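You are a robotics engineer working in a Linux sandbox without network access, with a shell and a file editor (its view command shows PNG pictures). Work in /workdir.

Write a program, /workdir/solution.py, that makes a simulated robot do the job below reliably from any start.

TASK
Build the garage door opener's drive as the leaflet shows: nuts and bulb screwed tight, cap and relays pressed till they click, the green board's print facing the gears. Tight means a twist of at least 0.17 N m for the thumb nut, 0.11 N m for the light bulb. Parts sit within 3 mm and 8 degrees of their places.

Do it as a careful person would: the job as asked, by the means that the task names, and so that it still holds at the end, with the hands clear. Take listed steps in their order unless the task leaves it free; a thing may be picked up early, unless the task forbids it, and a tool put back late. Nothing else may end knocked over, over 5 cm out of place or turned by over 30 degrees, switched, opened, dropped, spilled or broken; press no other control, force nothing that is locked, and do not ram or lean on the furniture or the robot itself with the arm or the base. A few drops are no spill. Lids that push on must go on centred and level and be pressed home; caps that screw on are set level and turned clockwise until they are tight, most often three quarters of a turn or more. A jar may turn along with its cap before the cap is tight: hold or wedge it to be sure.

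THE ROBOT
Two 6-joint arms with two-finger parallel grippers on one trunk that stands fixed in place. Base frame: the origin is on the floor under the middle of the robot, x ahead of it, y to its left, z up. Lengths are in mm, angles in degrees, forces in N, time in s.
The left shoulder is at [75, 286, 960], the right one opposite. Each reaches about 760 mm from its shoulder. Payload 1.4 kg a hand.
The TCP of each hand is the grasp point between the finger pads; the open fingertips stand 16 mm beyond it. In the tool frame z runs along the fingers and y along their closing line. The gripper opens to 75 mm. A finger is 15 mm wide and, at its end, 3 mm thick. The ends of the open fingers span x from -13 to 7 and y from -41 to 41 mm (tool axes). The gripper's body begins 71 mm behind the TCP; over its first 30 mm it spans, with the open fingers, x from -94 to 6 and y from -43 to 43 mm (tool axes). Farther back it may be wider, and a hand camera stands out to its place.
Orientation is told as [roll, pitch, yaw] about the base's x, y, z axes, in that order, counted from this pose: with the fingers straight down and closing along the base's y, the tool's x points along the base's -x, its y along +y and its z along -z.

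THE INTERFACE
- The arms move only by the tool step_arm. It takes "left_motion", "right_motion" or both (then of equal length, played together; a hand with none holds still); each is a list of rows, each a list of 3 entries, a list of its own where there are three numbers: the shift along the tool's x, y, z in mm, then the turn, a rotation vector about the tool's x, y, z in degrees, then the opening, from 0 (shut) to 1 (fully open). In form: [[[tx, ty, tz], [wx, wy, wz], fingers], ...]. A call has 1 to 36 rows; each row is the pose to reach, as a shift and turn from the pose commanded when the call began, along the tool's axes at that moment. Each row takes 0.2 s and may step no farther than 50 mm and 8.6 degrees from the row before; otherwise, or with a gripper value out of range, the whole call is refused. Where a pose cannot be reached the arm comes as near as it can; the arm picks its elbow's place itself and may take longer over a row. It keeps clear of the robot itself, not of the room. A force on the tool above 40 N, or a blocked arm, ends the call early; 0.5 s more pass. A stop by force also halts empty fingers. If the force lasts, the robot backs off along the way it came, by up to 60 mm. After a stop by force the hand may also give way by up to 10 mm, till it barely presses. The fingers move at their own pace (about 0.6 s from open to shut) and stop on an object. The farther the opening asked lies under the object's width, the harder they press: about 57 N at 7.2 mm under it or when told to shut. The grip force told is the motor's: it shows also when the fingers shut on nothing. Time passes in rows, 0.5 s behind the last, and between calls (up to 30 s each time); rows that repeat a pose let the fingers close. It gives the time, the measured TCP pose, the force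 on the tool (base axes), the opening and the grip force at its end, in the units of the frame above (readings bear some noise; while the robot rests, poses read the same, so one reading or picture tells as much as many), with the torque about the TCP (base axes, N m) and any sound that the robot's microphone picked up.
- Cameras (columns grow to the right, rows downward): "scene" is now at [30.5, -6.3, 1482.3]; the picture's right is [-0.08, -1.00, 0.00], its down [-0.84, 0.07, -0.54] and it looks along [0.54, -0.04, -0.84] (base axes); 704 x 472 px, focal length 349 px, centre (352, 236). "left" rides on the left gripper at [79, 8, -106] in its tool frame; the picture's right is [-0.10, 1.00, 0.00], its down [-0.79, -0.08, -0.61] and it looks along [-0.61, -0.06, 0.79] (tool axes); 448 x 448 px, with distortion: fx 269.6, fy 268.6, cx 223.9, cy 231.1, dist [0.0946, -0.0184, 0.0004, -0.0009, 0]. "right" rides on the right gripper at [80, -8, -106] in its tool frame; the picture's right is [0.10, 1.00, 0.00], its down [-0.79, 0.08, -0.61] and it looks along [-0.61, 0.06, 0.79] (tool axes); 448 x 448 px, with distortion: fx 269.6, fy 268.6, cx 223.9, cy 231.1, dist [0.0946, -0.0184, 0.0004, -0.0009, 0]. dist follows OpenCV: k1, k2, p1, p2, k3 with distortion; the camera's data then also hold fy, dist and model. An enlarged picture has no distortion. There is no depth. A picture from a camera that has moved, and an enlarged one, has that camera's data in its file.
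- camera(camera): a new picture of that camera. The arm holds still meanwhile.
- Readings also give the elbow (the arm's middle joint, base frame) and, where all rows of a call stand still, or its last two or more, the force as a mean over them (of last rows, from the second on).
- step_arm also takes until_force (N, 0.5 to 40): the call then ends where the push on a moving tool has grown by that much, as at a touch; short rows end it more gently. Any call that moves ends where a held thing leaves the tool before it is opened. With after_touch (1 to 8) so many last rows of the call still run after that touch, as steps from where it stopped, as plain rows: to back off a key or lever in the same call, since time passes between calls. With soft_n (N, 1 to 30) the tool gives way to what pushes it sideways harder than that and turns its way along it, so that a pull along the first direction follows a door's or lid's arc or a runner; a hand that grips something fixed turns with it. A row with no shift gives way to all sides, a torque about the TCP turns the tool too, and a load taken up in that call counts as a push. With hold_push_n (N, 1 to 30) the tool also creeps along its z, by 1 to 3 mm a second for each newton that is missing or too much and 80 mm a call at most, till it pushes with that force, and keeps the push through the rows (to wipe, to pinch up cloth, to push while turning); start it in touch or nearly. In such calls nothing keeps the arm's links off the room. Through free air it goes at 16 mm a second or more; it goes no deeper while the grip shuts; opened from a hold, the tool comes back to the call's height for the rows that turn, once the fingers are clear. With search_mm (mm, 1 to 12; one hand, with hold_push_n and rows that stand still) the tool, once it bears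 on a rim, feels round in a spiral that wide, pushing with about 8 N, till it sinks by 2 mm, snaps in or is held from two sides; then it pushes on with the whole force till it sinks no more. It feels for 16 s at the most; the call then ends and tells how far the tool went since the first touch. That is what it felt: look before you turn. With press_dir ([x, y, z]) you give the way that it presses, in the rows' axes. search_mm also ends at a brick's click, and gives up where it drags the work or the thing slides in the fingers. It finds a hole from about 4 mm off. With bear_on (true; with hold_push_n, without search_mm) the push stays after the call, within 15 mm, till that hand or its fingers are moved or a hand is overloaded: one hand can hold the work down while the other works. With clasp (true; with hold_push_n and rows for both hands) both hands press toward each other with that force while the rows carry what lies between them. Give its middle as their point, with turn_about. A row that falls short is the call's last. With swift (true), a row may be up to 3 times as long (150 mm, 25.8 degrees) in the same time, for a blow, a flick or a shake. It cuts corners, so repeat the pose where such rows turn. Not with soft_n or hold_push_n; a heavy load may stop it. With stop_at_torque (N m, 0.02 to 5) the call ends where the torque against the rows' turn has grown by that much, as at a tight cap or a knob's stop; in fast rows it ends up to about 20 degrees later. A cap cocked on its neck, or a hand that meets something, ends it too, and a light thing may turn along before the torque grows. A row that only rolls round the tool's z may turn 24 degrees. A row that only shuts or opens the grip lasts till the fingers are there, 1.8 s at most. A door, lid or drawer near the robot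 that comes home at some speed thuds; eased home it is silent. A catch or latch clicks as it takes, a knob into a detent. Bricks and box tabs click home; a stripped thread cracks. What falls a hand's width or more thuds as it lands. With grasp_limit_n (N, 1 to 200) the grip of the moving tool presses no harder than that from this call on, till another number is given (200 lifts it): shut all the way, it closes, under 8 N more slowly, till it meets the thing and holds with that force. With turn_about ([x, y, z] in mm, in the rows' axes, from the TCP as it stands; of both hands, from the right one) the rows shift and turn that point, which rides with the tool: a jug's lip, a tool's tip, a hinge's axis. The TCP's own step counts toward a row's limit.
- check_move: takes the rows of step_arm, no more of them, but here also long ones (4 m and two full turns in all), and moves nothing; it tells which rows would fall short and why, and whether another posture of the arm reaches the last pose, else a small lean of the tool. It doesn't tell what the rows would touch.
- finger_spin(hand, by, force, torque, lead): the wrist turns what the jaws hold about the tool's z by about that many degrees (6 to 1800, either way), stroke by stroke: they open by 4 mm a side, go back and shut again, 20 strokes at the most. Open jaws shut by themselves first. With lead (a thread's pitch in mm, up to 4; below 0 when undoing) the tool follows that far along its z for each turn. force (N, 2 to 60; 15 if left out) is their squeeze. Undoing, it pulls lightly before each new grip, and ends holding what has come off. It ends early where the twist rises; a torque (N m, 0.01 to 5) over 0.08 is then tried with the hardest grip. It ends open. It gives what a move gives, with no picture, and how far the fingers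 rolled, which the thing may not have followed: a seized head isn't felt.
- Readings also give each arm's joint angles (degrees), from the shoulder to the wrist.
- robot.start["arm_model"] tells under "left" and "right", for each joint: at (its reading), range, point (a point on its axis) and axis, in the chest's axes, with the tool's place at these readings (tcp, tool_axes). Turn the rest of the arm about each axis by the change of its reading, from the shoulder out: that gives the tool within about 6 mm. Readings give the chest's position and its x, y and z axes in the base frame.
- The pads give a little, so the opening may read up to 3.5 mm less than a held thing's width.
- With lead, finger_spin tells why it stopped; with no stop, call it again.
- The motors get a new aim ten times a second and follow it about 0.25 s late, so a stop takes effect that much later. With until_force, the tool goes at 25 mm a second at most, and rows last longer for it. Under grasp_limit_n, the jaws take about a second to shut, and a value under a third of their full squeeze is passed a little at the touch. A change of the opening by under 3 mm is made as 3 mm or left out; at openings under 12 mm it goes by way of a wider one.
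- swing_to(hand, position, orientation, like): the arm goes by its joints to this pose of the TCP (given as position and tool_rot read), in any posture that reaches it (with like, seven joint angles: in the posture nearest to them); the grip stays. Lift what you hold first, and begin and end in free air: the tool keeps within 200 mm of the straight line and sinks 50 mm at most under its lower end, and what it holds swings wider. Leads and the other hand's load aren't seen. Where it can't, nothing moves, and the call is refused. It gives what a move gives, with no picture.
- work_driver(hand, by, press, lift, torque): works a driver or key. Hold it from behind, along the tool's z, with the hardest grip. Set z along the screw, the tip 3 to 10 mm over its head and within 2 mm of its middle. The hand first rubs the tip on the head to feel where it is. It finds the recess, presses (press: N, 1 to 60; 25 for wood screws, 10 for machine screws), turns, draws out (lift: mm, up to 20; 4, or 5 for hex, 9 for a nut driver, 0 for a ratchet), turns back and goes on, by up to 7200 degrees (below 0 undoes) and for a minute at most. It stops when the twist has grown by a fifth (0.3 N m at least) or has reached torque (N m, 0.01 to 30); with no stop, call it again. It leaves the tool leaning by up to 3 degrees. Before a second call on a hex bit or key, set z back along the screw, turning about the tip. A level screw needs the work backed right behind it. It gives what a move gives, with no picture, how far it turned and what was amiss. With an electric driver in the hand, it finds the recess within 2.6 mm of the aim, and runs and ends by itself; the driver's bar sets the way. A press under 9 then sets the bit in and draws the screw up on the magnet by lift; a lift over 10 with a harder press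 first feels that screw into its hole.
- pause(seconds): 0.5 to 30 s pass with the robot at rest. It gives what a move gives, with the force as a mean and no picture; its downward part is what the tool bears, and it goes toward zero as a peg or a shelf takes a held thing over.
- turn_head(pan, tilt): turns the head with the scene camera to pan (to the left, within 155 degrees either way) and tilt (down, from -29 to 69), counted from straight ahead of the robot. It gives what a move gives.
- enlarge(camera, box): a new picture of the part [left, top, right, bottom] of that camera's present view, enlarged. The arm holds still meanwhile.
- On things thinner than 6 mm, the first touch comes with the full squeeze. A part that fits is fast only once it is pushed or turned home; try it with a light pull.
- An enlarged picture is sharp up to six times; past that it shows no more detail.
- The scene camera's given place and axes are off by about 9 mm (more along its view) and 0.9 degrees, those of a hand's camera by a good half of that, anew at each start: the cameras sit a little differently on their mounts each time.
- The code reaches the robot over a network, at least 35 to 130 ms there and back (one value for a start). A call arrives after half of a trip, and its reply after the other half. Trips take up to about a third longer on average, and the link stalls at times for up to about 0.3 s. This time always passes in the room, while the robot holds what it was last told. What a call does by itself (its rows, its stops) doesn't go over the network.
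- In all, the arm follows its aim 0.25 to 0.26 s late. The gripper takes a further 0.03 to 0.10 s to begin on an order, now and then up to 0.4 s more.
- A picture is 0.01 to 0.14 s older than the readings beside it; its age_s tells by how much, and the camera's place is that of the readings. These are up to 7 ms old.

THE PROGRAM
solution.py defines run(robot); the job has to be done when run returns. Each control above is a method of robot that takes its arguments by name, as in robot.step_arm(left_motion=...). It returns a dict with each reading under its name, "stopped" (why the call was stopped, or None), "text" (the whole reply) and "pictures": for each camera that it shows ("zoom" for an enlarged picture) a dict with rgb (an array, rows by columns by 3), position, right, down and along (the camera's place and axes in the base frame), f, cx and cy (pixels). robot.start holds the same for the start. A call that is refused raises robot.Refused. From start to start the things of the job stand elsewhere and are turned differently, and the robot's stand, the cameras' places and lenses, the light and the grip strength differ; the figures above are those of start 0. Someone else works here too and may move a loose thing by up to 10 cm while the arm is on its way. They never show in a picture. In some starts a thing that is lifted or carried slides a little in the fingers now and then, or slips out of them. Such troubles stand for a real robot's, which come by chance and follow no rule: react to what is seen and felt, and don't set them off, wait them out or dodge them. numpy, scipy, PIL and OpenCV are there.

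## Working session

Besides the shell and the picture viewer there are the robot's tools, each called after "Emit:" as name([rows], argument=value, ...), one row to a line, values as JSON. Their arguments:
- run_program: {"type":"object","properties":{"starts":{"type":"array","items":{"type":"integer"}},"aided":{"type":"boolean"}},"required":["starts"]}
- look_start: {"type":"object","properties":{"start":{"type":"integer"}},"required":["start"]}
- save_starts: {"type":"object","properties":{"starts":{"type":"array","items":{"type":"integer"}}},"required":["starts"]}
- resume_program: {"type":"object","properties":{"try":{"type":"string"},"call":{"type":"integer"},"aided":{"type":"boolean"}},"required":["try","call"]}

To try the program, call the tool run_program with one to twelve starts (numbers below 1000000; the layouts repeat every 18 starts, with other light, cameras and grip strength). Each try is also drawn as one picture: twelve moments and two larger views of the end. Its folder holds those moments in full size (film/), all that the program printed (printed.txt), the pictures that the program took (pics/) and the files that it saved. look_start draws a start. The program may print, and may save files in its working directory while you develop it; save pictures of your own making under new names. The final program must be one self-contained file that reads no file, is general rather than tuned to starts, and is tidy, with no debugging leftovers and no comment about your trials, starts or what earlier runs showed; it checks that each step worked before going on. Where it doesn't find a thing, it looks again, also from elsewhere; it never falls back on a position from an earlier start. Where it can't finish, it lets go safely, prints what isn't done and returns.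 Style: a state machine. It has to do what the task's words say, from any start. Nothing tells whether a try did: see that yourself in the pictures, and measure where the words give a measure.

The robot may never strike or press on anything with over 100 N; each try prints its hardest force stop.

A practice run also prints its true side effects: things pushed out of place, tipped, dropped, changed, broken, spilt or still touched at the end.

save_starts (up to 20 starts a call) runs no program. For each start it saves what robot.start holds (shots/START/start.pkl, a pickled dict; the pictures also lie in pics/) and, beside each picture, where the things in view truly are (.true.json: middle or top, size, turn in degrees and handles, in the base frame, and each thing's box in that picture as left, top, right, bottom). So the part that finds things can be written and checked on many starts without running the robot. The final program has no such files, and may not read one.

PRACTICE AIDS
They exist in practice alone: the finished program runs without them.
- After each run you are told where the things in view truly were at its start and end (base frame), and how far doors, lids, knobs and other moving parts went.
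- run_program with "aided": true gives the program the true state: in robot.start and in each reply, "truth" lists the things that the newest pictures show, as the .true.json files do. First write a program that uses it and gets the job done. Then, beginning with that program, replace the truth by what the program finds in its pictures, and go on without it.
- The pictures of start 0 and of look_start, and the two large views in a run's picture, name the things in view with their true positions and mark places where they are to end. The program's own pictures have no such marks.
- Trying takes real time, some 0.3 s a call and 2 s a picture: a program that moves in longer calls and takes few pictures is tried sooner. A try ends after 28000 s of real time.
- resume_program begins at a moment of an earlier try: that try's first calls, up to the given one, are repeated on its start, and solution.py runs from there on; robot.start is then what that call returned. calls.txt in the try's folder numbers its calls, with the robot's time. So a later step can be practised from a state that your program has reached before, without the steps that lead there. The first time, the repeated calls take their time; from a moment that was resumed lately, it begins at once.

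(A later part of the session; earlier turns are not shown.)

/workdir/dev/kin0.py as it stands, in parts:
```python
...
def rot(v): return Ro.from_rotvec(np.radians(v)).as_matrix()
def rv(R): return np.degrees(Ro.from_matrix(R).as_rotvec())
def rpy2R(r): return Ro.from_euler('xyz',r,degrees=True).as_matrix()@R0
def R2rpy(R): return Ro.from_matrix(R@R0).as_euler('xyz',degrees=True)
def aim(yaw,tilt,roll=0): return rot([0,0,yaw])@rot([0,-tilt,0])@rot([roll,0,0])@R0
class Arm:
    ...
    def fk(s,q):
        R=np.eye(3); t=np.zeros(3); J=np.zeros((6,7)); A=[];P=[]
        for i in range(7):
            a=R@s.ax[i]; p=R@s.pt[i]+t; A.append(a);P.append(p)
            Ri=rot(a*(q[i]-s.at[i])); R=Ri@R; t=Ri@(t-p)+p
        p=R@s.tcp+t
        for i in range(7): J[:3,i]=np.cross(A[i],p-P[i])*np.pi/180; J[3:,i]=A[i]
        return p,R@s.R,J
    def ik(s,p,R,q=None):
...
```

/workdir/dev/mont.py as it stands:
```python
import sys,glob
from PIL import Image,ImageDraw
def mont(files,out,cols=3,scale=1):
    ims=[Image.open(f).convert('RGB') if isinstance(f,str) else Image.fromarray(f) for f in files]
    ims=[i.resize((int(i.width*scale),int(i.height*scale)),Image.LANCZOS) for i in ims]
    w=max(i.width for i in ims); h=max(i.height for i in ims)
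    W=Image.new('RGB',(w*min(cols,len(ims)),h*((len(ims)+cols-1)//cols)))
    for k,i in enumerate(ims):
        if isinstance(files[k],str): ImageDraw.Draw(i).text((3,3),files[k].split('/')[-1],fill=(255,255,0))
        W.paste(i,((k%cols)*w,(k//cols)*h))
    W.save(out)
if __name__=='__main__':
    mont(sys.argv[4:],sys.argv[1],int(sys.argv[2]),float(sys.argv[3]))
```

View /tmp/a.png

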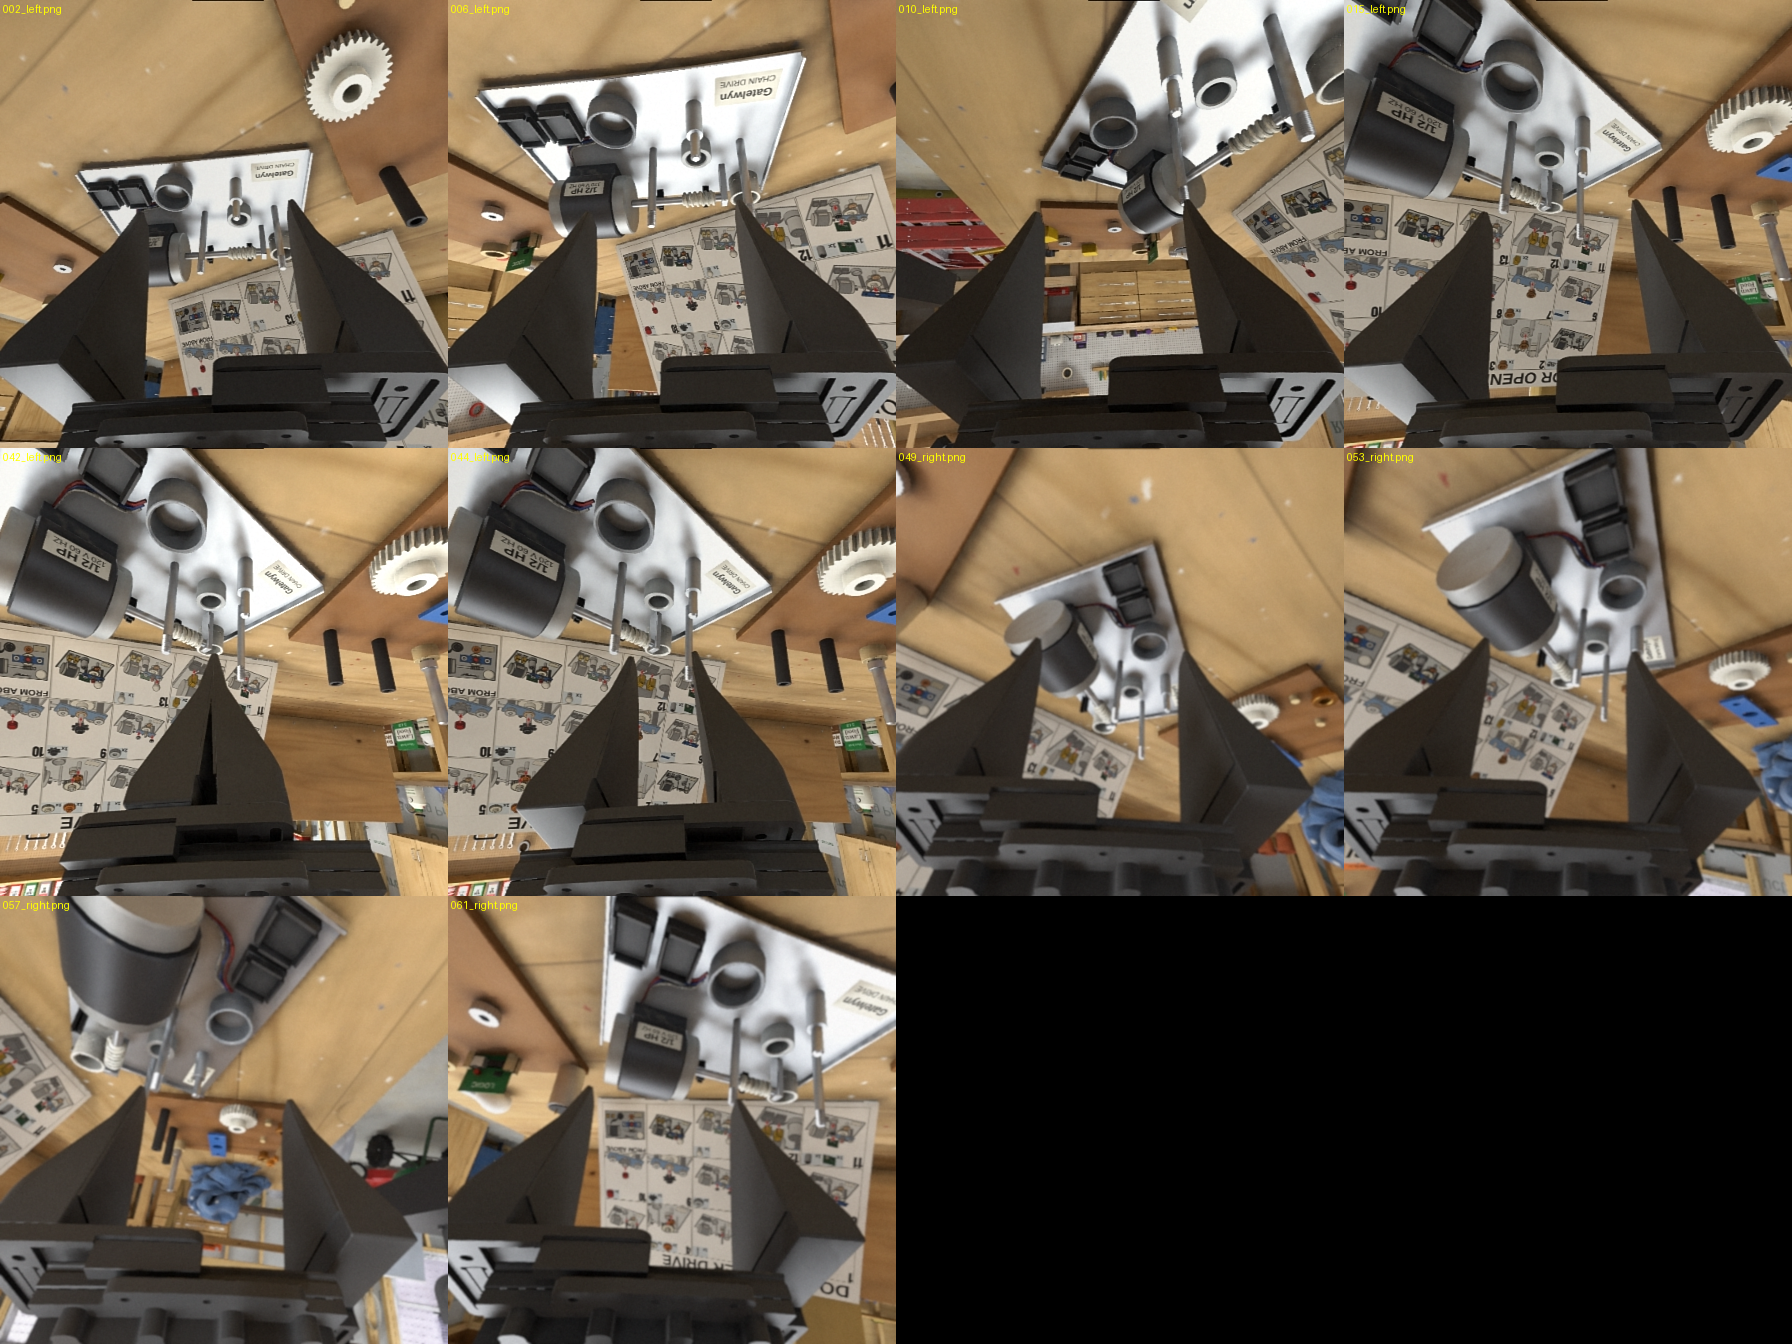

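```bash
cd /workdir; cat > /tmp/t.py <<'EOF'
import sys,pickle; sys.path.insert(0,'/workdir/dev')
from kin0 import *
np.set_printoptions(precision=2,suppress=True,linewidth=200)
st=pickle.load(open('/workdir/shots/0/start.pkl','rb'))
L=pickle.load(open('runs/004_start0/log.pkl','rb'))
A={h:Arm(st,h) for h in('left','right')}
for n,k,r in L:
    if n=='swing_to':
        h=k['hand']; p=np.array(k['position'],float); R=rpy2R(k['orientation'])
    elif n=='step_arm':
        row=k['left_motion'][-1]; p=p+R@row[0]; R=R@rot(row[1])
    elif n!='pause': continue
    qm=np.array(r[h+'_joint angles'])
    qc,e=A[h].ik(p,R,qm)
    qm2,e=A[h].ik(np.array(r[h+'_position']),rpy2R(r[h+'_tool_rot']),qm)
    print(n[:5],h[0],np.delete(qc,2),'meas-cmd',np.delete(qm2-qc,2),np.delete(qm2-qm,2),np.array(r[h+'_position'])-p)
print(L[0][2]['text']); print(L[0][2].keys())
EOF
python3 /tmp/t.py;  python3 dev/mont.py /tmp/a.png 2 1 runs/004_start0/pics/{004,012,017,059}_zoom.png; python3 dev/mont.py /tmp/b.png 4 1 runs/004_start0/pics/{003,007,011,016,050,054,058,062}_zoom.png
```

```text
swing l [30.46 29.07 85.31 55.62 90.08  0.45] meas-cmd [ 0.13 -0.22 -0.29  0.1  -0.17  0.13] [-0.02  0.05 -0.08  0.02  0.01 -0.02] [ 0.3 -1.9  2.7]
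swing l [32.45 28.17 90.86 35.99 91.04  2.22] meas-cmd [-0.18  0.55 -0.54  0.68 -0.16 -0.06] [-0.04  0.12 -0.08  0.07 -0.02  0.06] [ 0.   1.2 -2. ]
swing l [ 27.11  32.49  86.64  41.66  66.51 -48.85] meas-cmd [ 0.19 -0.59  0.41 -0.03  0.44 -0.02] [-0.   -0.   -0.06  0.03 -0.05  0.03] [-1.2  0.4  2.2]
swing l [ 42.04  36.22  80.27  48.36 116.21  58.5 ] meas-cmd [-0.06 -0.78  0.74 -0.53 -0.55 -0.47] [-0.02  0.04  0.01 -0.07 -0.04  0.02] [-1.2 -0.2  2.3]
step_ l [ 42.14  36.17  80.47  48.26 116.24  58.6 ] meas-cmd [-0.1  -0.59  0.41 -0.24 -0.35 -0.19] [ 0.03  0.08 -0.02  0.02 -0.01  0.02] [-0.39  0.2   2.4 ]
step_ l [ 42.24  36.11  80.67  48.16 116.26  58.71] meas-cmd [-0.2  -0.54  0.2  -0.12 -0.37 -0.29] [ 0.03  0.07 -0.03  0.04 -0.01  0.02] [0.43 0.49 3.  ]
step_ l [ 42.34  36.06  80.87  48.06 116.29  58.82] meas-cmd [-0.28 -0.56  0.17 -0.21 -0.45 -0.42] [ 0.05  0.    0.04 -0.14 -0.06 -0.1 ] [1.04 0.59 3.3 ]
step_ l [ 42.43  36.    81.08  47.96 116.32  58.92] meas-cmd [-0.25 -0.41 -0.22  0.09 -0.41 -0.27] [-0.01  0.09 -0.14  0.05  0.01  0.05] [ 1.36 -0.02  3.9 ]
step_ l [ 42.33  36.05  80.89  48.05 116.29  58.81] meas-cmd [-0.13 -0.46 -0.04  0.03 -0.38 -0.14] [ 0.01  0.09 -0.15  0.08  0.01  0.07] [ 0.44 -0.41  3.5 ]
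step_ l [ 42.23  36.1   80.69  48.15 116.26  58.71] meas-cmd [-0.08 -0.51  0.17 -0.12 -0.37 -0.1 ] [ 0.05  0.09 -0.14  0.03 -0.    0.01] [-0.07 -0.41  2.9 ]
step_ l [ 42.14  36.17  80.47  48.26 116.24  58.6 ] meas-cmd [-0.04 -0.57  0.41 -0.28 -0.36 -0.05] [-0.    0.1  -0.02 -0.02 -0.02 -0.05] [-0.59 -0.4   2.3 ]
step_ l [ 42.04  36.22  80.27  48.36 116.21  58.5 ] meas-cmd [ 0.02 -0.74  0.73 -0.39 -0.34  0.01] [-0.04 -0.02  0.09 -0.13 -0.03 -0.09] [-1.5 -0.2  2.1]
step_ l [ 41.91  35.8   80.97  48.03 116.18  58.36] meas-cmd [-0.01 -0.3  -0.01 -0.01 -0.3   0.19] [-0.   -0.01 -0.05  0.02 -0.02  0.05] [-0.02 -1.08  2.2 ]
step_ l [ 41.79  35.38  81.64  47.72 116.15  58.23] meas-cmd [ 0.06  0.17 -0.28  0.17 -0.32  0.16] [-0.05  0.05 -0.04  0.09 -0.07 -0.1 ] [-0.43 -1.56 -0.2 ]
step_ l [ 41.91  35.79  80.97  48.02 116.18  58.36] meas-cmd [ 0.   -0.18  0.33 -0.11 -0.33  0.1 ] [-0.08  0.11 -0.1   0.01 -0.05 -0.03] [-1.32 -0.18 -0.4 ]
step_ l [ 42.04  36.21  80.29  48.35 116.21  58.49] meas-cmd [-0.08 -0.6   0.37 -0.22 -0.37 -0.1 ] [-0.05  0.01 -0.04  0.03 -0.06 -0.1 ] [-0.4 -0.1  2.7]
step_ l [ 42.15  36.03  80.18  48.69 116.24  58.62] meas-cmd [-0.09 -0.4   0.32 -0.17 -0.37 -0.1 ] [-0.04  0.03 -0.11  0.03 -0.03  0.02] [-0.56  0.04  1.37]
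step_ l [ 42.27  35.86  80.05  49.06 116.27  58.74] meas-cmd [-0.13 -0.26  0.42 -0.29 -0.42 -0.26] [ 0.03  0.1  -0.13  0.07 -0.05 -0.01] [-0.62  0.48 -0.16]
step_ l [ 42.15  36.03  80.17  48.7  116.24  58.62] meas-cmd [-0.07 -0.4   0.26  0.1  -0.38 -0.08] [-0.02  0.03 -0.16  0.09 -0.04  0.04] [-1.26  0.44  1.47]
step_ l [ 42.04  36.21  80.28  48.35 116.21  58.5 ] meas-cmd [-0.1  -0.59  0.19  0.39 -0.36 -0.  ] [-0.06  0.02 -0.13  0.05 -0.05 -0.01] [-1.5  1.   3.1]
step_ l [ 43.2   34.5   79.    51.91 116.51  59.75] meas-cmd [-0.31  0.84  0.98 -0.39 -0.4  -0.25] [-0.01  0.04 -0.02  0.02  0.01  0.09] [ -2.4    4.12 -11.22]
step_ l [ 42.04  36.22  80.27  48.36 116.21  58.5 ] meas-cmd [ 0.11 -0.8  -0.44  0.15 -0.12  0.05] [-0.05  0.02  0.03 -0.09 -0.01 -0.06] [ 1.2 -2.8  8.2]
pause l [ 42.04  36.22  80.27  48.36 116.21  58.5 ] meas-cmd [ 0.08 -0.81 -0.38  0.09 -0.13  0.02] [ 0.02  0.01  0.09 -0.15 -0.02 -0.09] [ 1.3 -2.6  8. ]
step_ l [ 42.04  36.22  80.27  48.36 116.21  58.5 ] meas-cmd [-0.02 -0.72 -0.31 -0.13 -0.04 -0.02] [ 0.01  0.   -0.04 -0.07 -0.03 -0.02] [ 2.3 -2.   7.2]
step_ l [ 42.04  36.22  80.27  48.36 116.21  58.5 ] meas-cmd [-0.05 -0.73 -0.27 -0.17 -0.05 -0.05] [-0.01 -0.01  0.   -0.11  0.06 -0.05] [ 2.4 -1.8  7.1]
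swing l [-44.34  -3.12 103.1   80.01  90.   -44.33] meas-cmd [ 0.19  0.54 -0.38 -0.37  0.36  0.19] [-0.05  0.02  0.02  0.04 -0.04  0.05] [ 2.3  2.5 -0.5]
swing r [30.43 29.06 85.34 55.6  90.07  0.43] meas-cmd [ 0.   -0.64  0.6  -0.36 -0.45 -0.29] [ 0.03  0.01  0.05 -0.06 -0.08 -0.06] [-1.3  0.5  1.6]
swing r [30.06 25.93 94.2  34.86 90.02  0.06] meas-cmd [ 0.15  1.16 -0.55  0.49 -0.34  0.14] [ 0.01 -0.01  0.05 -0.05 -0.01 -0.  ] [-1.6  1.7 -6.1]
swing r [ 24.67  30.24  87.7   43.87  65.72 -51.38] meas-cmd [ 0.3  -0.65  0.6  -0.44  0.63  0.63] [-0.03 -0.01  0.1  -0.07  0.04  0.05] [-1.2  0.3  1.8]
swing r [ 40.9   30.83  86.56  46.91 115.91  57.28] meas-cmd [ 0.02 -0.54  0.5  -0.48 -0.18 -0.38] [-0.08 -0.01  0.06 -0.06 -0.08 -0.  ] [-0.5  0.3  1.7]
clock: 1.1
left_position: [400.3, 98.1, 902.7]
left_tool_rot: [-0.2, -10.4, -30.0]
left_contact_force: [1.4, -1.0, 1.1]
left_torque: [0.01, 0.05, 0.04]
left_finger_gap: 75.1
left_gripper_force: 0.1
left_joint angles: [30.6, 28.8, 0.0, 85.1, 55.7, 89.9, 0.6]
left_elbow: [187.2, 225.0, 1191.0]
right_position: [243.4, -491.0, 982.1]
right_tool_rot: [-0.7, 0.1, -0.2]
right_contact_force: [0.1, 0.3, 0.6]
right_torque: [-0.01, 0.02, -0.04]
right_finger_gap: 75.1
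right_gripper_force: 0.0
right_joint angles: [-39.7, 5.0, 0.0, 98.9, 75.7, 90.6, -39.5]
right_elbow: [93.1, -327.0, 1223.0]
chest position: [-0.1, 0.1, 960.1]
chest axes: [[1.0, 0.0, 0.0], [0.0, 1.0, 0.0], [0.0, 0.0, 1.0]]
head pan, tilt: [-4.7, 57.1]
dict_keys(['stopped', 'text', 'clock', 'left_position', 'left_tool_rot', 'left_contact_force', 'left_torque', 'left_finger_gap', 'left_gripper_force', 'left_joint angles', 'left_elbow', 'right_position', 'right_tool_rot', 'right_contact_force', 'right_torque', 'right_finger_gap', 'right_gripper_force', 'right_joint angles', 'right_elbow', 'chest position', 'chest axes', 'head pan, tilt', 'truth', 'pictures'])
```

View /tmp/a.png

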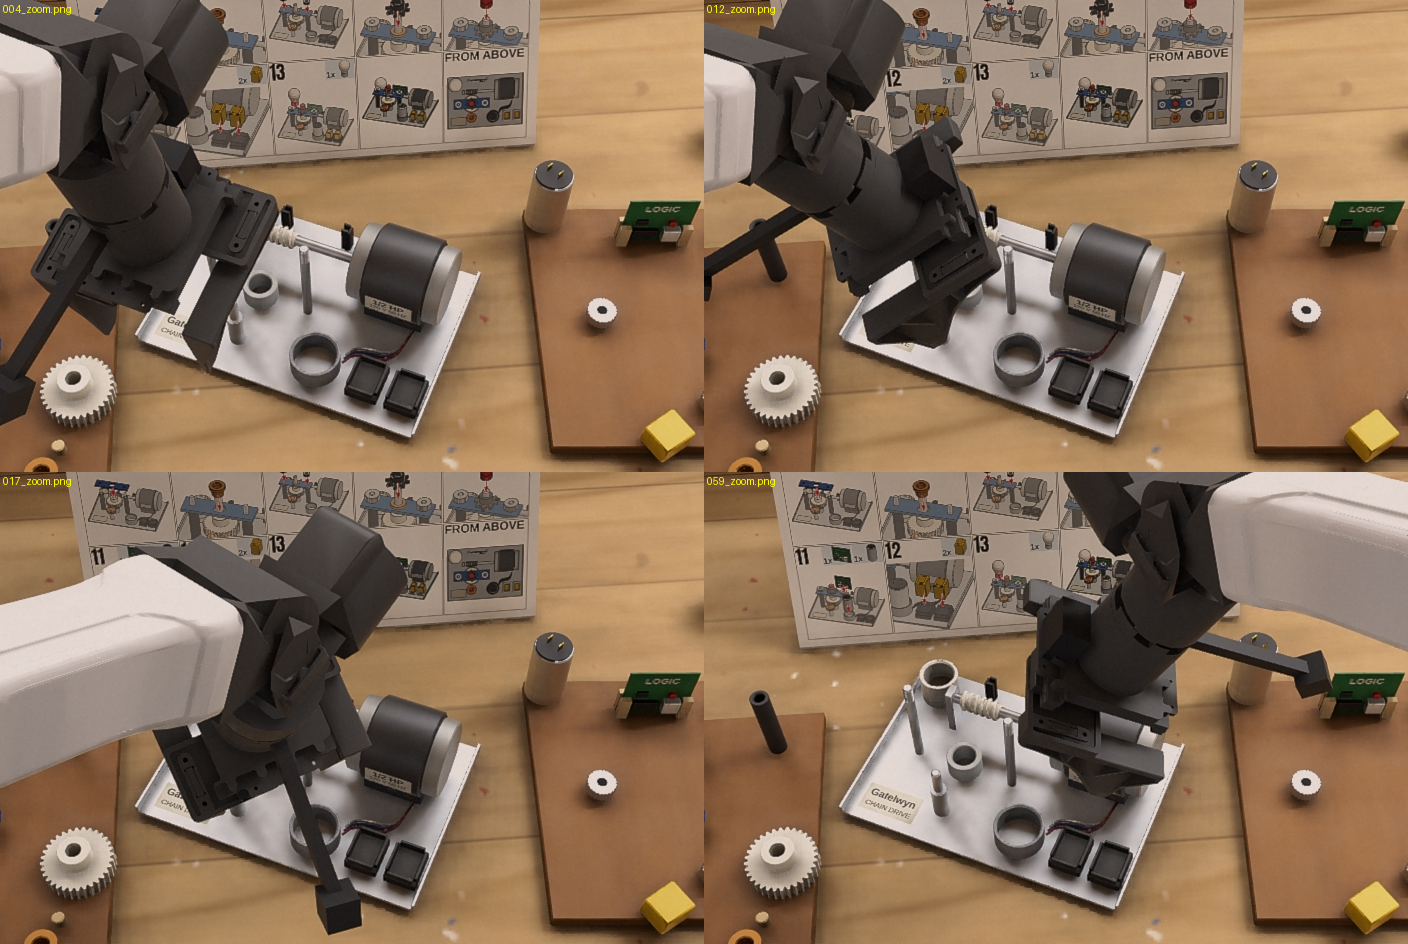

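View /tmp/b.png

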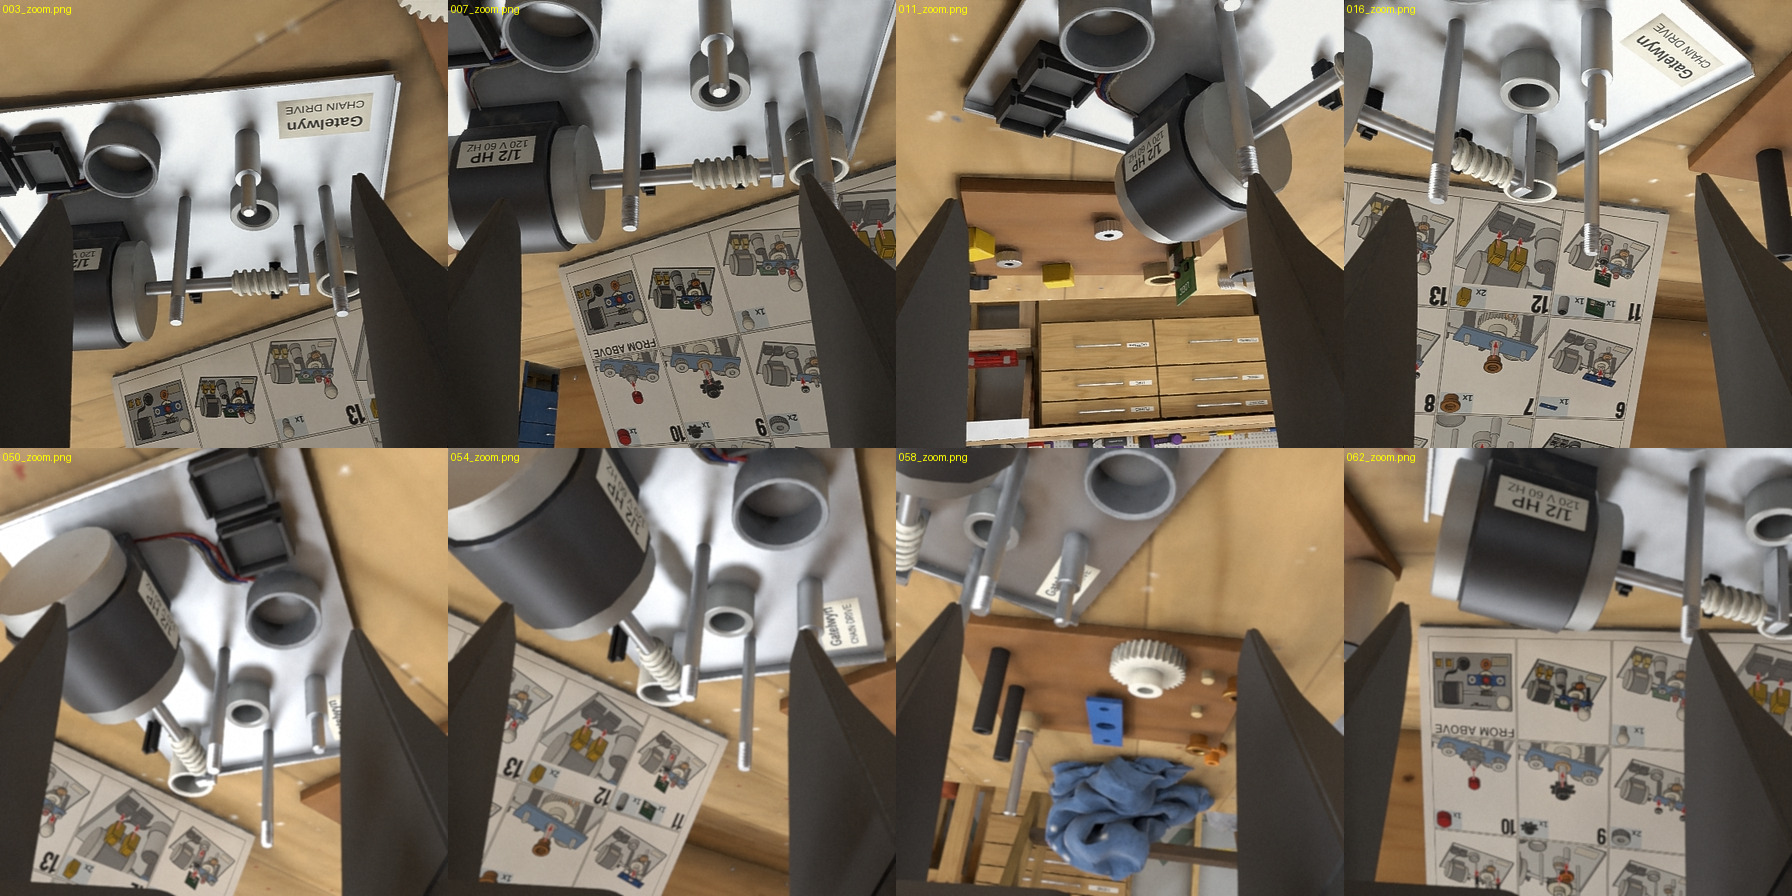

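```bash
cd /workdir; python3 dev/mont.py /tmp/a.png 1 2.5 runs/003_start0/pics/010_zoom.png; cat runs/003_start0/pics/010_zoom.json
```

```text
{"position": [30.5, -6.3, 1482.3], "right": [-0.0824, -0.9966, 0.0], "down": [-0.8371, 0.0692, -0.5426], "along": [0.5407, -0.0447, -0.84], "f": 1649.1, "cx": 385.0, "cy": 240.7, "age_s": 0.028}
```

View /tmp/a.png

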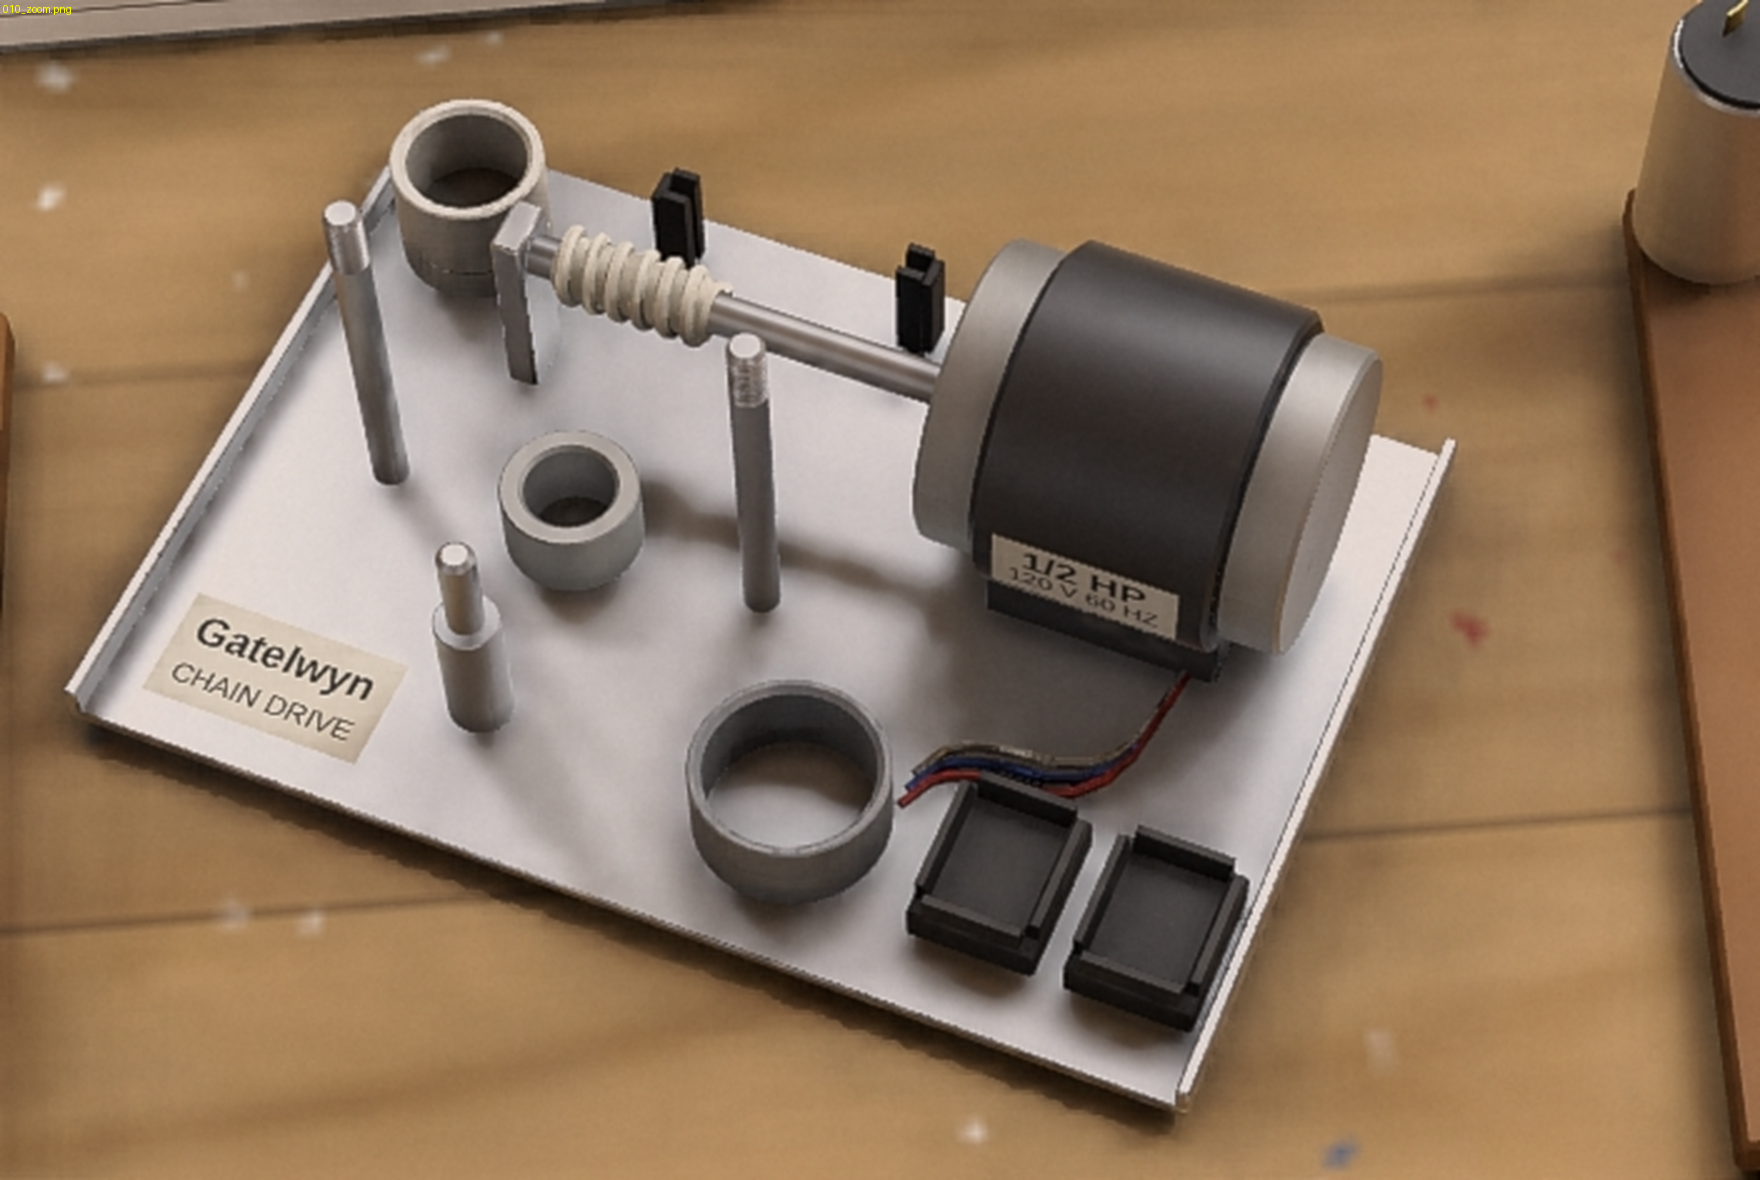

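```bash
cd /workdir; cat > dev/ex.py <<'EOF'
import sys,pickle,time,os
import numpy as np
from kin0 import *
np.set_printoptions(precision=2,suppress=True,linewidth=200)
class Ex:
    def __init__(s,robot):
        s.robot=robot; s.LOG=[]; s.A={h:Arm(robot.start,h) for h in('left','right')}; s.r=robot.start; s.cmd={}; s.q={}; s.g={'left':1,'right':1}
    def call(s,n,tag='',**k):
        t=time.time(); r=getattr(s.robot,n)(**k)
        if 'left_position' in r: s.r=r
        s.LOG.append((n,tag,k,{h:q.copy() for h,q in s.q.items()},{a:({c:{x:y for x,y in p.items() if x!='rgb'} for c,p in b.items()} if a=='pictures' else b) for a,b in r.items()},time.time()-t))
        return r
    def swing(s,h,p,R,tag=''):
        q,e=s.A[h].ik(np.array(p,float),R,s.r[h+'_joint angles']); s.q[h]=q
        r=s.call('swing_to',tag,hand=h,position=list(map(float,p)),orientation=R2rpy(R).tolist()); s.cmd[h]=(np.array(p,float),R); return r
    def qs(s,h,Q,tag='',**k):
        p0,R0_=s.cmd[h]; rows=[]
        for q in Q:
            p,R,_=s.A[h].fk(q); rows.append([(R0_.T@(p-p0)).tolist(),rv(R0_.T@R).tolist(),s.g[h]])
        s.q[h]=np.array(q); s.cmd[h]=(p,R)
        return s.call('step_arm',tag,**{h+'_motion':rows},**k)
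    def save(s): pickle.dump(s.LOG,open('log.pkl','wb'))
EOF
cat > solution.py <<'EOF'
import sys
sys.path.insert(0,'/workdir/dev')
from ex import *
def run(robot):
    t0=time.time(); print('T0',t0%10000)
    E=Ex(robot)
    E.swing('left',(440,100,920),aim(-30,25))
    h='left'
    m=np.array([1,1,0,1,1,1,1.])
    for sg,n in((1,12),(-1,20),(1,16)):
        for i in range(n): E.qs(h,[E.q[h]+sg*.15*m],'ramp')
    B=np.array([.3,.9,0,.8,.6,.6,.6])
    rng=np.random.default_rng(0)
    for i in range(6):
        q=E.q[h]+rng.normal(0,.3,7)*m
        E.qs(h,[q+B*a for a in(1.5,-1.4,1.3,-1.2,1.1,-1,.9,-.8,0)],'dither')
    for i in range(6):
        q=E.q[h]+rng.normal(0,.3,7)*m
        E.qs(h,[q+B*a for a in(1.5,1.5,-1.3,-1.3,1.1,1.1,-.9,-.9,0)],'dither2')
    q0=E.q[h].copy()
    for i in range(14):
        q=q0+rng.uniform(-1,1,7)*m*np.array([10,6,0,6,6,15,30]); q[1]-=5
        n=[4,12][i%2]; n=max(n,int(np.abs(q-E.q[h]).max()/5)+1)
        qa=E.q[h].copy()
        E.qs(h,[qa+(q-qa)*(k+1)/n for k in range(n)],'big%d'%n)
    E.call('pause','p',seconds=3)
    E.save(); print('T1',time.time()%10000)
EOF
```

```text
(no output)
```

Emit:
run_program(starts=[0,1,2,3])

```text
start 0: the program ran to its end; ended at 107 s after 76 calls; force stops 0; side effects: none; picture: runs/005_start0/film.png
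truly, at the start (base frame, mm): opener chassis middle [517.0, -11.0, 788.0], turned -117.0 degrees; flanged bushing middle [370.0, 202.0, 760.0], turned 38.0 degrees; flanged bushing middle [385.0, 343.0, 760.0], turned 45.0 degrees; drive shaft middle [564.0, 337.0, 804.0], turned -90.0 degrees; drive gear middle [444.0, 180.0, 766.0], turned 90.0 degrees; limit gear middle [363.0, 400.0, 751.0], turned 9.0 degrees; long spacer middle [564.0, 265.0, 787.0], turned -90.0 degrees; bearing plate middle [480.0, 305.0, 763.0], turned -90.0 degrees; chain sprocket middle [351.0, -424.0, 755.0], turned -4.0 degrees; start capacitor middle [592.0, -226.0, 786.0], turned -142.0 degrees; logic board middle [557.0, -317.0, 780.0], turned -95.0 degrees; thumb nut middle [391.0, -328.0, 759.0], turned 97.0 degrees; thumb nut middle [482.0, -254.0, 759.0], turned 25.0 degrees; shaft cap middle [578.0, -418.0, 759.0], turned 18.0 degrees; motor relay middle [364.0, -281.0, 762.0], turned -168.0 degrees; motor relay middle [439.0, -384.0, 762.0], turned 69.0 degrees
truly, at the end (base frame, mm): opener chassis middle [517.0, -11.0, 788.0], turned -117.0 degrees; flanged bushing middle [370.0, 202.0, 760.0], turned 38.0 degrees; flanged bushing middle [385.0, 343.0, 760.0], turned 45.0 degrees; drive shaft middle [564.0, 337.0, 804.0], turned -90.0 degrees; drive gear middle [444.0, 180.0, 766.0], turned 90.0 degrees; limit gear middle [363.0, 400.0, 751.0], turned 9.0 degrees; bearing plate middle [480.0, 305.0, 763.0], turned -90.0 degrees; chain sprocket middle [351.0, -424.0, 755.0], turned -4.0 degrees; start capacitor middle [592.0, -226.0, 786.0], turned -142.0 degrees; logic board middle [557.0, -317.0, 780.0], turned -95.0 degrees; thumb nut middle [391.0, -328.0, 759.0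], turned 97.0 degrees; thumb nut middle [482.0, -254.0, 759.0], turned 25.0 degrees; shaft cap middle [578.0, -418.0, 759.0], turned 18.0 degrees; motor relay middle [364.0, -281.0, 762.0], turned -168.0 degrees; motor relay middle [439.0, -384.0, 762.0], turned 69.0 degrees; light bulb middle [668.0, -430.0, 759.0], turned 119.0 degrees
T0 1481.5448355674744
T1 1592.689908027649

start 1: the program ran to its end; ended at 101 s after 76 calls; force stops 0; side effects: none; picture: runs/005_start1/film.png
truly, at the start (base frame, mm): opener chassis middle [485.0, 141.0, 788.0], turned -86.0 degrees; flanged bushing middle [424.0, 328.0, 760.0], turned -88.0 degrees; flanged bushing middle [349.0, 367.0, 748.0], turned -70.0 degrees; drive shaft middle [587.0, 478.0, 804.0], turned -88.0 degrees; drive gear middle [508.0, 337.0, 766.0], turned -88.0 degrees; limit gear middle [398.0, 518.0, 759.0], turned 0.0 degrees; bearing plate middle [504.0, 443.0, 763.0], turned -88.0 degrees; chain sprocket middle [376.0, -199.0, 760.0], turned -67.0 degrees; start capacitor middle [543.0, -3.0, 765.0], turned -32.0 degrees; logic board middle [560.0, -155.0, 780.0], turned -90.0 degrees; thumb nut middle [607.0, -273.0, 750.0], turned -169.0 degrees; thumb nut middle [389.0, -122.0, 759.0], turned 94.0 degrees; shaft cap middle [488.0, -196.0, 759.0], turned 71.0 degrees; motor relay middle [441.0, -141.0, 762.0], turned -146.0 degrees; motor relay middle [451.0, -239.0, 762.0], turned -146.0 degrees; light bulb middle [642.0, -237.0, 759.0], turned -56.0 degrees
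truly, at the end (base frame, mm): opener chassis middle [485.0, 141.0, 788.0], turned -86.0 degrees; flanged bushing middle [424.0, 328.0, 760.0], turned -88.0 degrees; flanged bushing middle [349.0, 367.0, 748.0], turned -70.0 degrees; drive shaft middle [587.0, 478.0, 804.0], turned -88.0 degrees; drive gear middle [508.0, 337.0, 766.0], turned -88.0 degrees; bearing plate middle [504.0, 443.0, 763.0], turned -88.0 degrees; chain sprocket middle [376.0, -199.0, 760.0], turned -67.0 degrees; start capacitor middle [543.0, -3.0, 765.0], turned -32.0 degrees; logic board middle [560.0, -155.0, 780.0], turned -90.0 degrees; thumb nut middle [607.0, -273.0, 750.0], turned -169.0 degrees; thumb nut middle [389.0, -122.0, 759.0], turned 94.0 degrees; shaft cap middle [488.0, -196.0, 759.0], turned 71.0 degrees; motor relay middle [441.0, -141.0, 762.0], turned -146.0 degrees; motor relay middle [451.0, -239.0, 762.0], turned -146.0 degrees; light bulb middle [642.0, -237.0, 759.0], turned -56.0 degrees; parts board middle [480.0, -155.0, 758.0], turned -90.0 degrees
T0 1479.9483380317688
T1 1589.6420996189117

start 2: the program ran to its end; ended at 103 s after 76 calls; force stops 0; side effects: none; picture: runs/005_start2/film.png
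truly, at the start (base frame, mm): opener chassis middle [536.0, -65.0, 788.0], turned -92.0 degrees; flanged bushing middle [386.0, 163.0, 748.0], turned 28.0 degrees; flanged bushing middle [501.0, 249.0, 760.0], turned 134.0 degrees; drive shaft middle [634.0, 285.0, 804.0], turned -92.0 degrees; drive gear middle [545.0, 150.0, 766.0], turned -92.0 degrees; limit gear middle [493.0, 350.0, 751.0], turned 42.0 degrees; long spacer middle [631.0, 213.0, 787.0], turned -92.0 degrees; long spacer middle [629.0, 141.0, 787.0], turned -92.0 degrees; bearing plate middle [549.0, 256.0, 763.0], turned -92.0 degrees; chain sprocket middle [479.0, -440.0, 760.0], turned 99.0 degrees; start capacitor middle [673.0, -313.0, 775.0], turned -120.0 degrees; logic board middle [610.0, -355.0, 780.0], turned -90.0 degrees; thumb nut middle [458.0, -232.0, 752.0], turned 2.0 degrees; thumb nut middle [416.0, -309.0, 759.0], turned -26.0 degrees; shaft cap middle [547.0, -202.0, 747.0], turned 180.0 degrees; motor relay middle [543.0, -449.0, 762.0], turned -91.0 degrees
truly, at the end (base frame, mm): opener chassis middle [536.0, -65.0, 788.0], turned -92.0 degrees; flanged bushing middle [386.0, 163.0, 748.0], turned 28.0 degrees; flanged bushing middle [501.0, 249.0, 760.0], turned 134.0 degrees; drive shaft middle [634.0, 285.0, 804.0], turned -92.0 degrees; drive gear middle [545.0, 150.0, 766.0], turned -92.0 degrees; limit gear middle [493.0, 350.0, 751.0], turned 42.0 degrees; bearing plate middle [549.0, 256.0, 763.0], turned -92.0 degrees; chain sprocket middle [479.0, -440.0, 760.0], turned 99.0 degrees; start capacitor middle [673.0, -313.0, 775.0], turned -120.0 degrees; logic board middle [610.0, -355.0, 780.0], turned -90.0 degrees; thumb nut middle [458.0, -232.0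, 752.0], turned 2.0 degrees; thumb nut middle [416.0, -309.0, 759.0], turned -26.0 degrees; shaft cap middle [547.0, -202.0, 747.0], turned 180.0 degrees; motor relay middle [543.0, -449.0, 762.0], turned -91.0 degrees; motor relay middle [574.0, -379.0, 762.0], turned -91.0 degrees; light bulb middle [614.0, -433.0, 789.0], turned -90.0 degrees
T0 1482.2962214946747
T1 1588.4712357521057

start 3: the program ran to its end; ended at 106 s after 76 calls; force stops 0; side effects: none; picture: runs/005_start3/film.png
truly, at the start (base frame, mm): opener chassis middle [540.0, -20.0, 788.0], turned -90.0 degrees; flanged bushing middle [434.0, 173.0, 760.0], turned 24.0 degrees; flanged bushing middle [522.0, 401.0, 748.0], turned 74.0 degrees; drive shaft middle [610.0, 328.0, 804.0], turned -86.0 degrees; drive gear middle [536.0, 184.0, 766.0], turned -86.0 degrees; limit gear middle [427.0, 234.0, 763.0], turned -132.0 degrees; long spacer middle [615.0, 256.0, 787.0], turned -86.0 degrees; long spacer middle [620.0, 184.0, 787.0], turned -86.0 degrees; bearing plate middle [528.0, 290.0, 763.0], turned -86.0 degrees; chain sprocket middle [398.0, -407.0, 755.0], turned -135.0 degrees; start capacitor middle [589.0, -212.0, 786.0], turned 153.0 degrees; logic board middle [610.0, -305.0, 780.0], turned -90.0 degrees; thumb nut middle [446.0, -233.0, 759.0], turned -90.0 degrees; thumb nut middle [475.0, -311.0, 759.0], turned 146.0 degrees; shaft cap middle [491.0, -358.0, 759.0], turned -170.0 degrees; motor relay middle [395.0, -275.0, 756.0], turned 165.0 degrees
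truly, at the end (base frame, mm): opener chassis middle [540.0, -20.0, 788.0], turned -90.0 degrees; flanged bushing middle [434.0, 173.0, 760.0], turned 24.0 degrees; flanged bushing middle [522.0, 401.0, 748.0], turned 74.0 degrees; drive shaft middle [610.0, 328.0, 804.0], turned -86.0 degrees; drive gear middle [536.0, 184.0, 766.0], turned -86.0 degrees; limit gear middle [427.0, 234.0, 763.0], turned -132.0 degrees; bearing plate middle [528.0, 290.0, 763.0], turned -86.0 degrees; chain sprocket middle [398.0, -407.0, 755.0], turned -135.0 degrees; start capacitor middle [589.0, -212.0, 786.0], turned 153.0 degrees; logic board middle [610.0, -305.0, 780.0], turned -90.0 degrees; thumb nut middle [446.0, -233.0, 759.0], turned -90.0 degrees; thumb nut middle [475.0, -311.0, 759.0], turned 146.0 degrees; shaft cap middle [491.0, -358.0, 759.0], turned -170.0 degrees; motor relay middle [395.0, -275.0, 756.0], turned 165.0 degrees; motor relay middle [507.0, -182.0, 757.0], turned 90.0 degrees; light bulb middle [708.0, -383.0, 759.0], turned -97.0 degrees
T0 1480.308542728424
T1 1590.7574801445007
```

```bash
cd /workdir; ls runs; cat runs/00[5-8]*/printed.txt
```

```text
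002_start1
003_start0
004_start0
005_start0
005_start1
005_start2
005_start3
T0 1481.5448355674744
T1 1592.689908027649
T0 1479.9483380317688
T1 1589.6420996189117
T0 1482.2962214946747
T1 1588.4712357521057
T0 1480.308542728424
T1 1590.7574801445007
```

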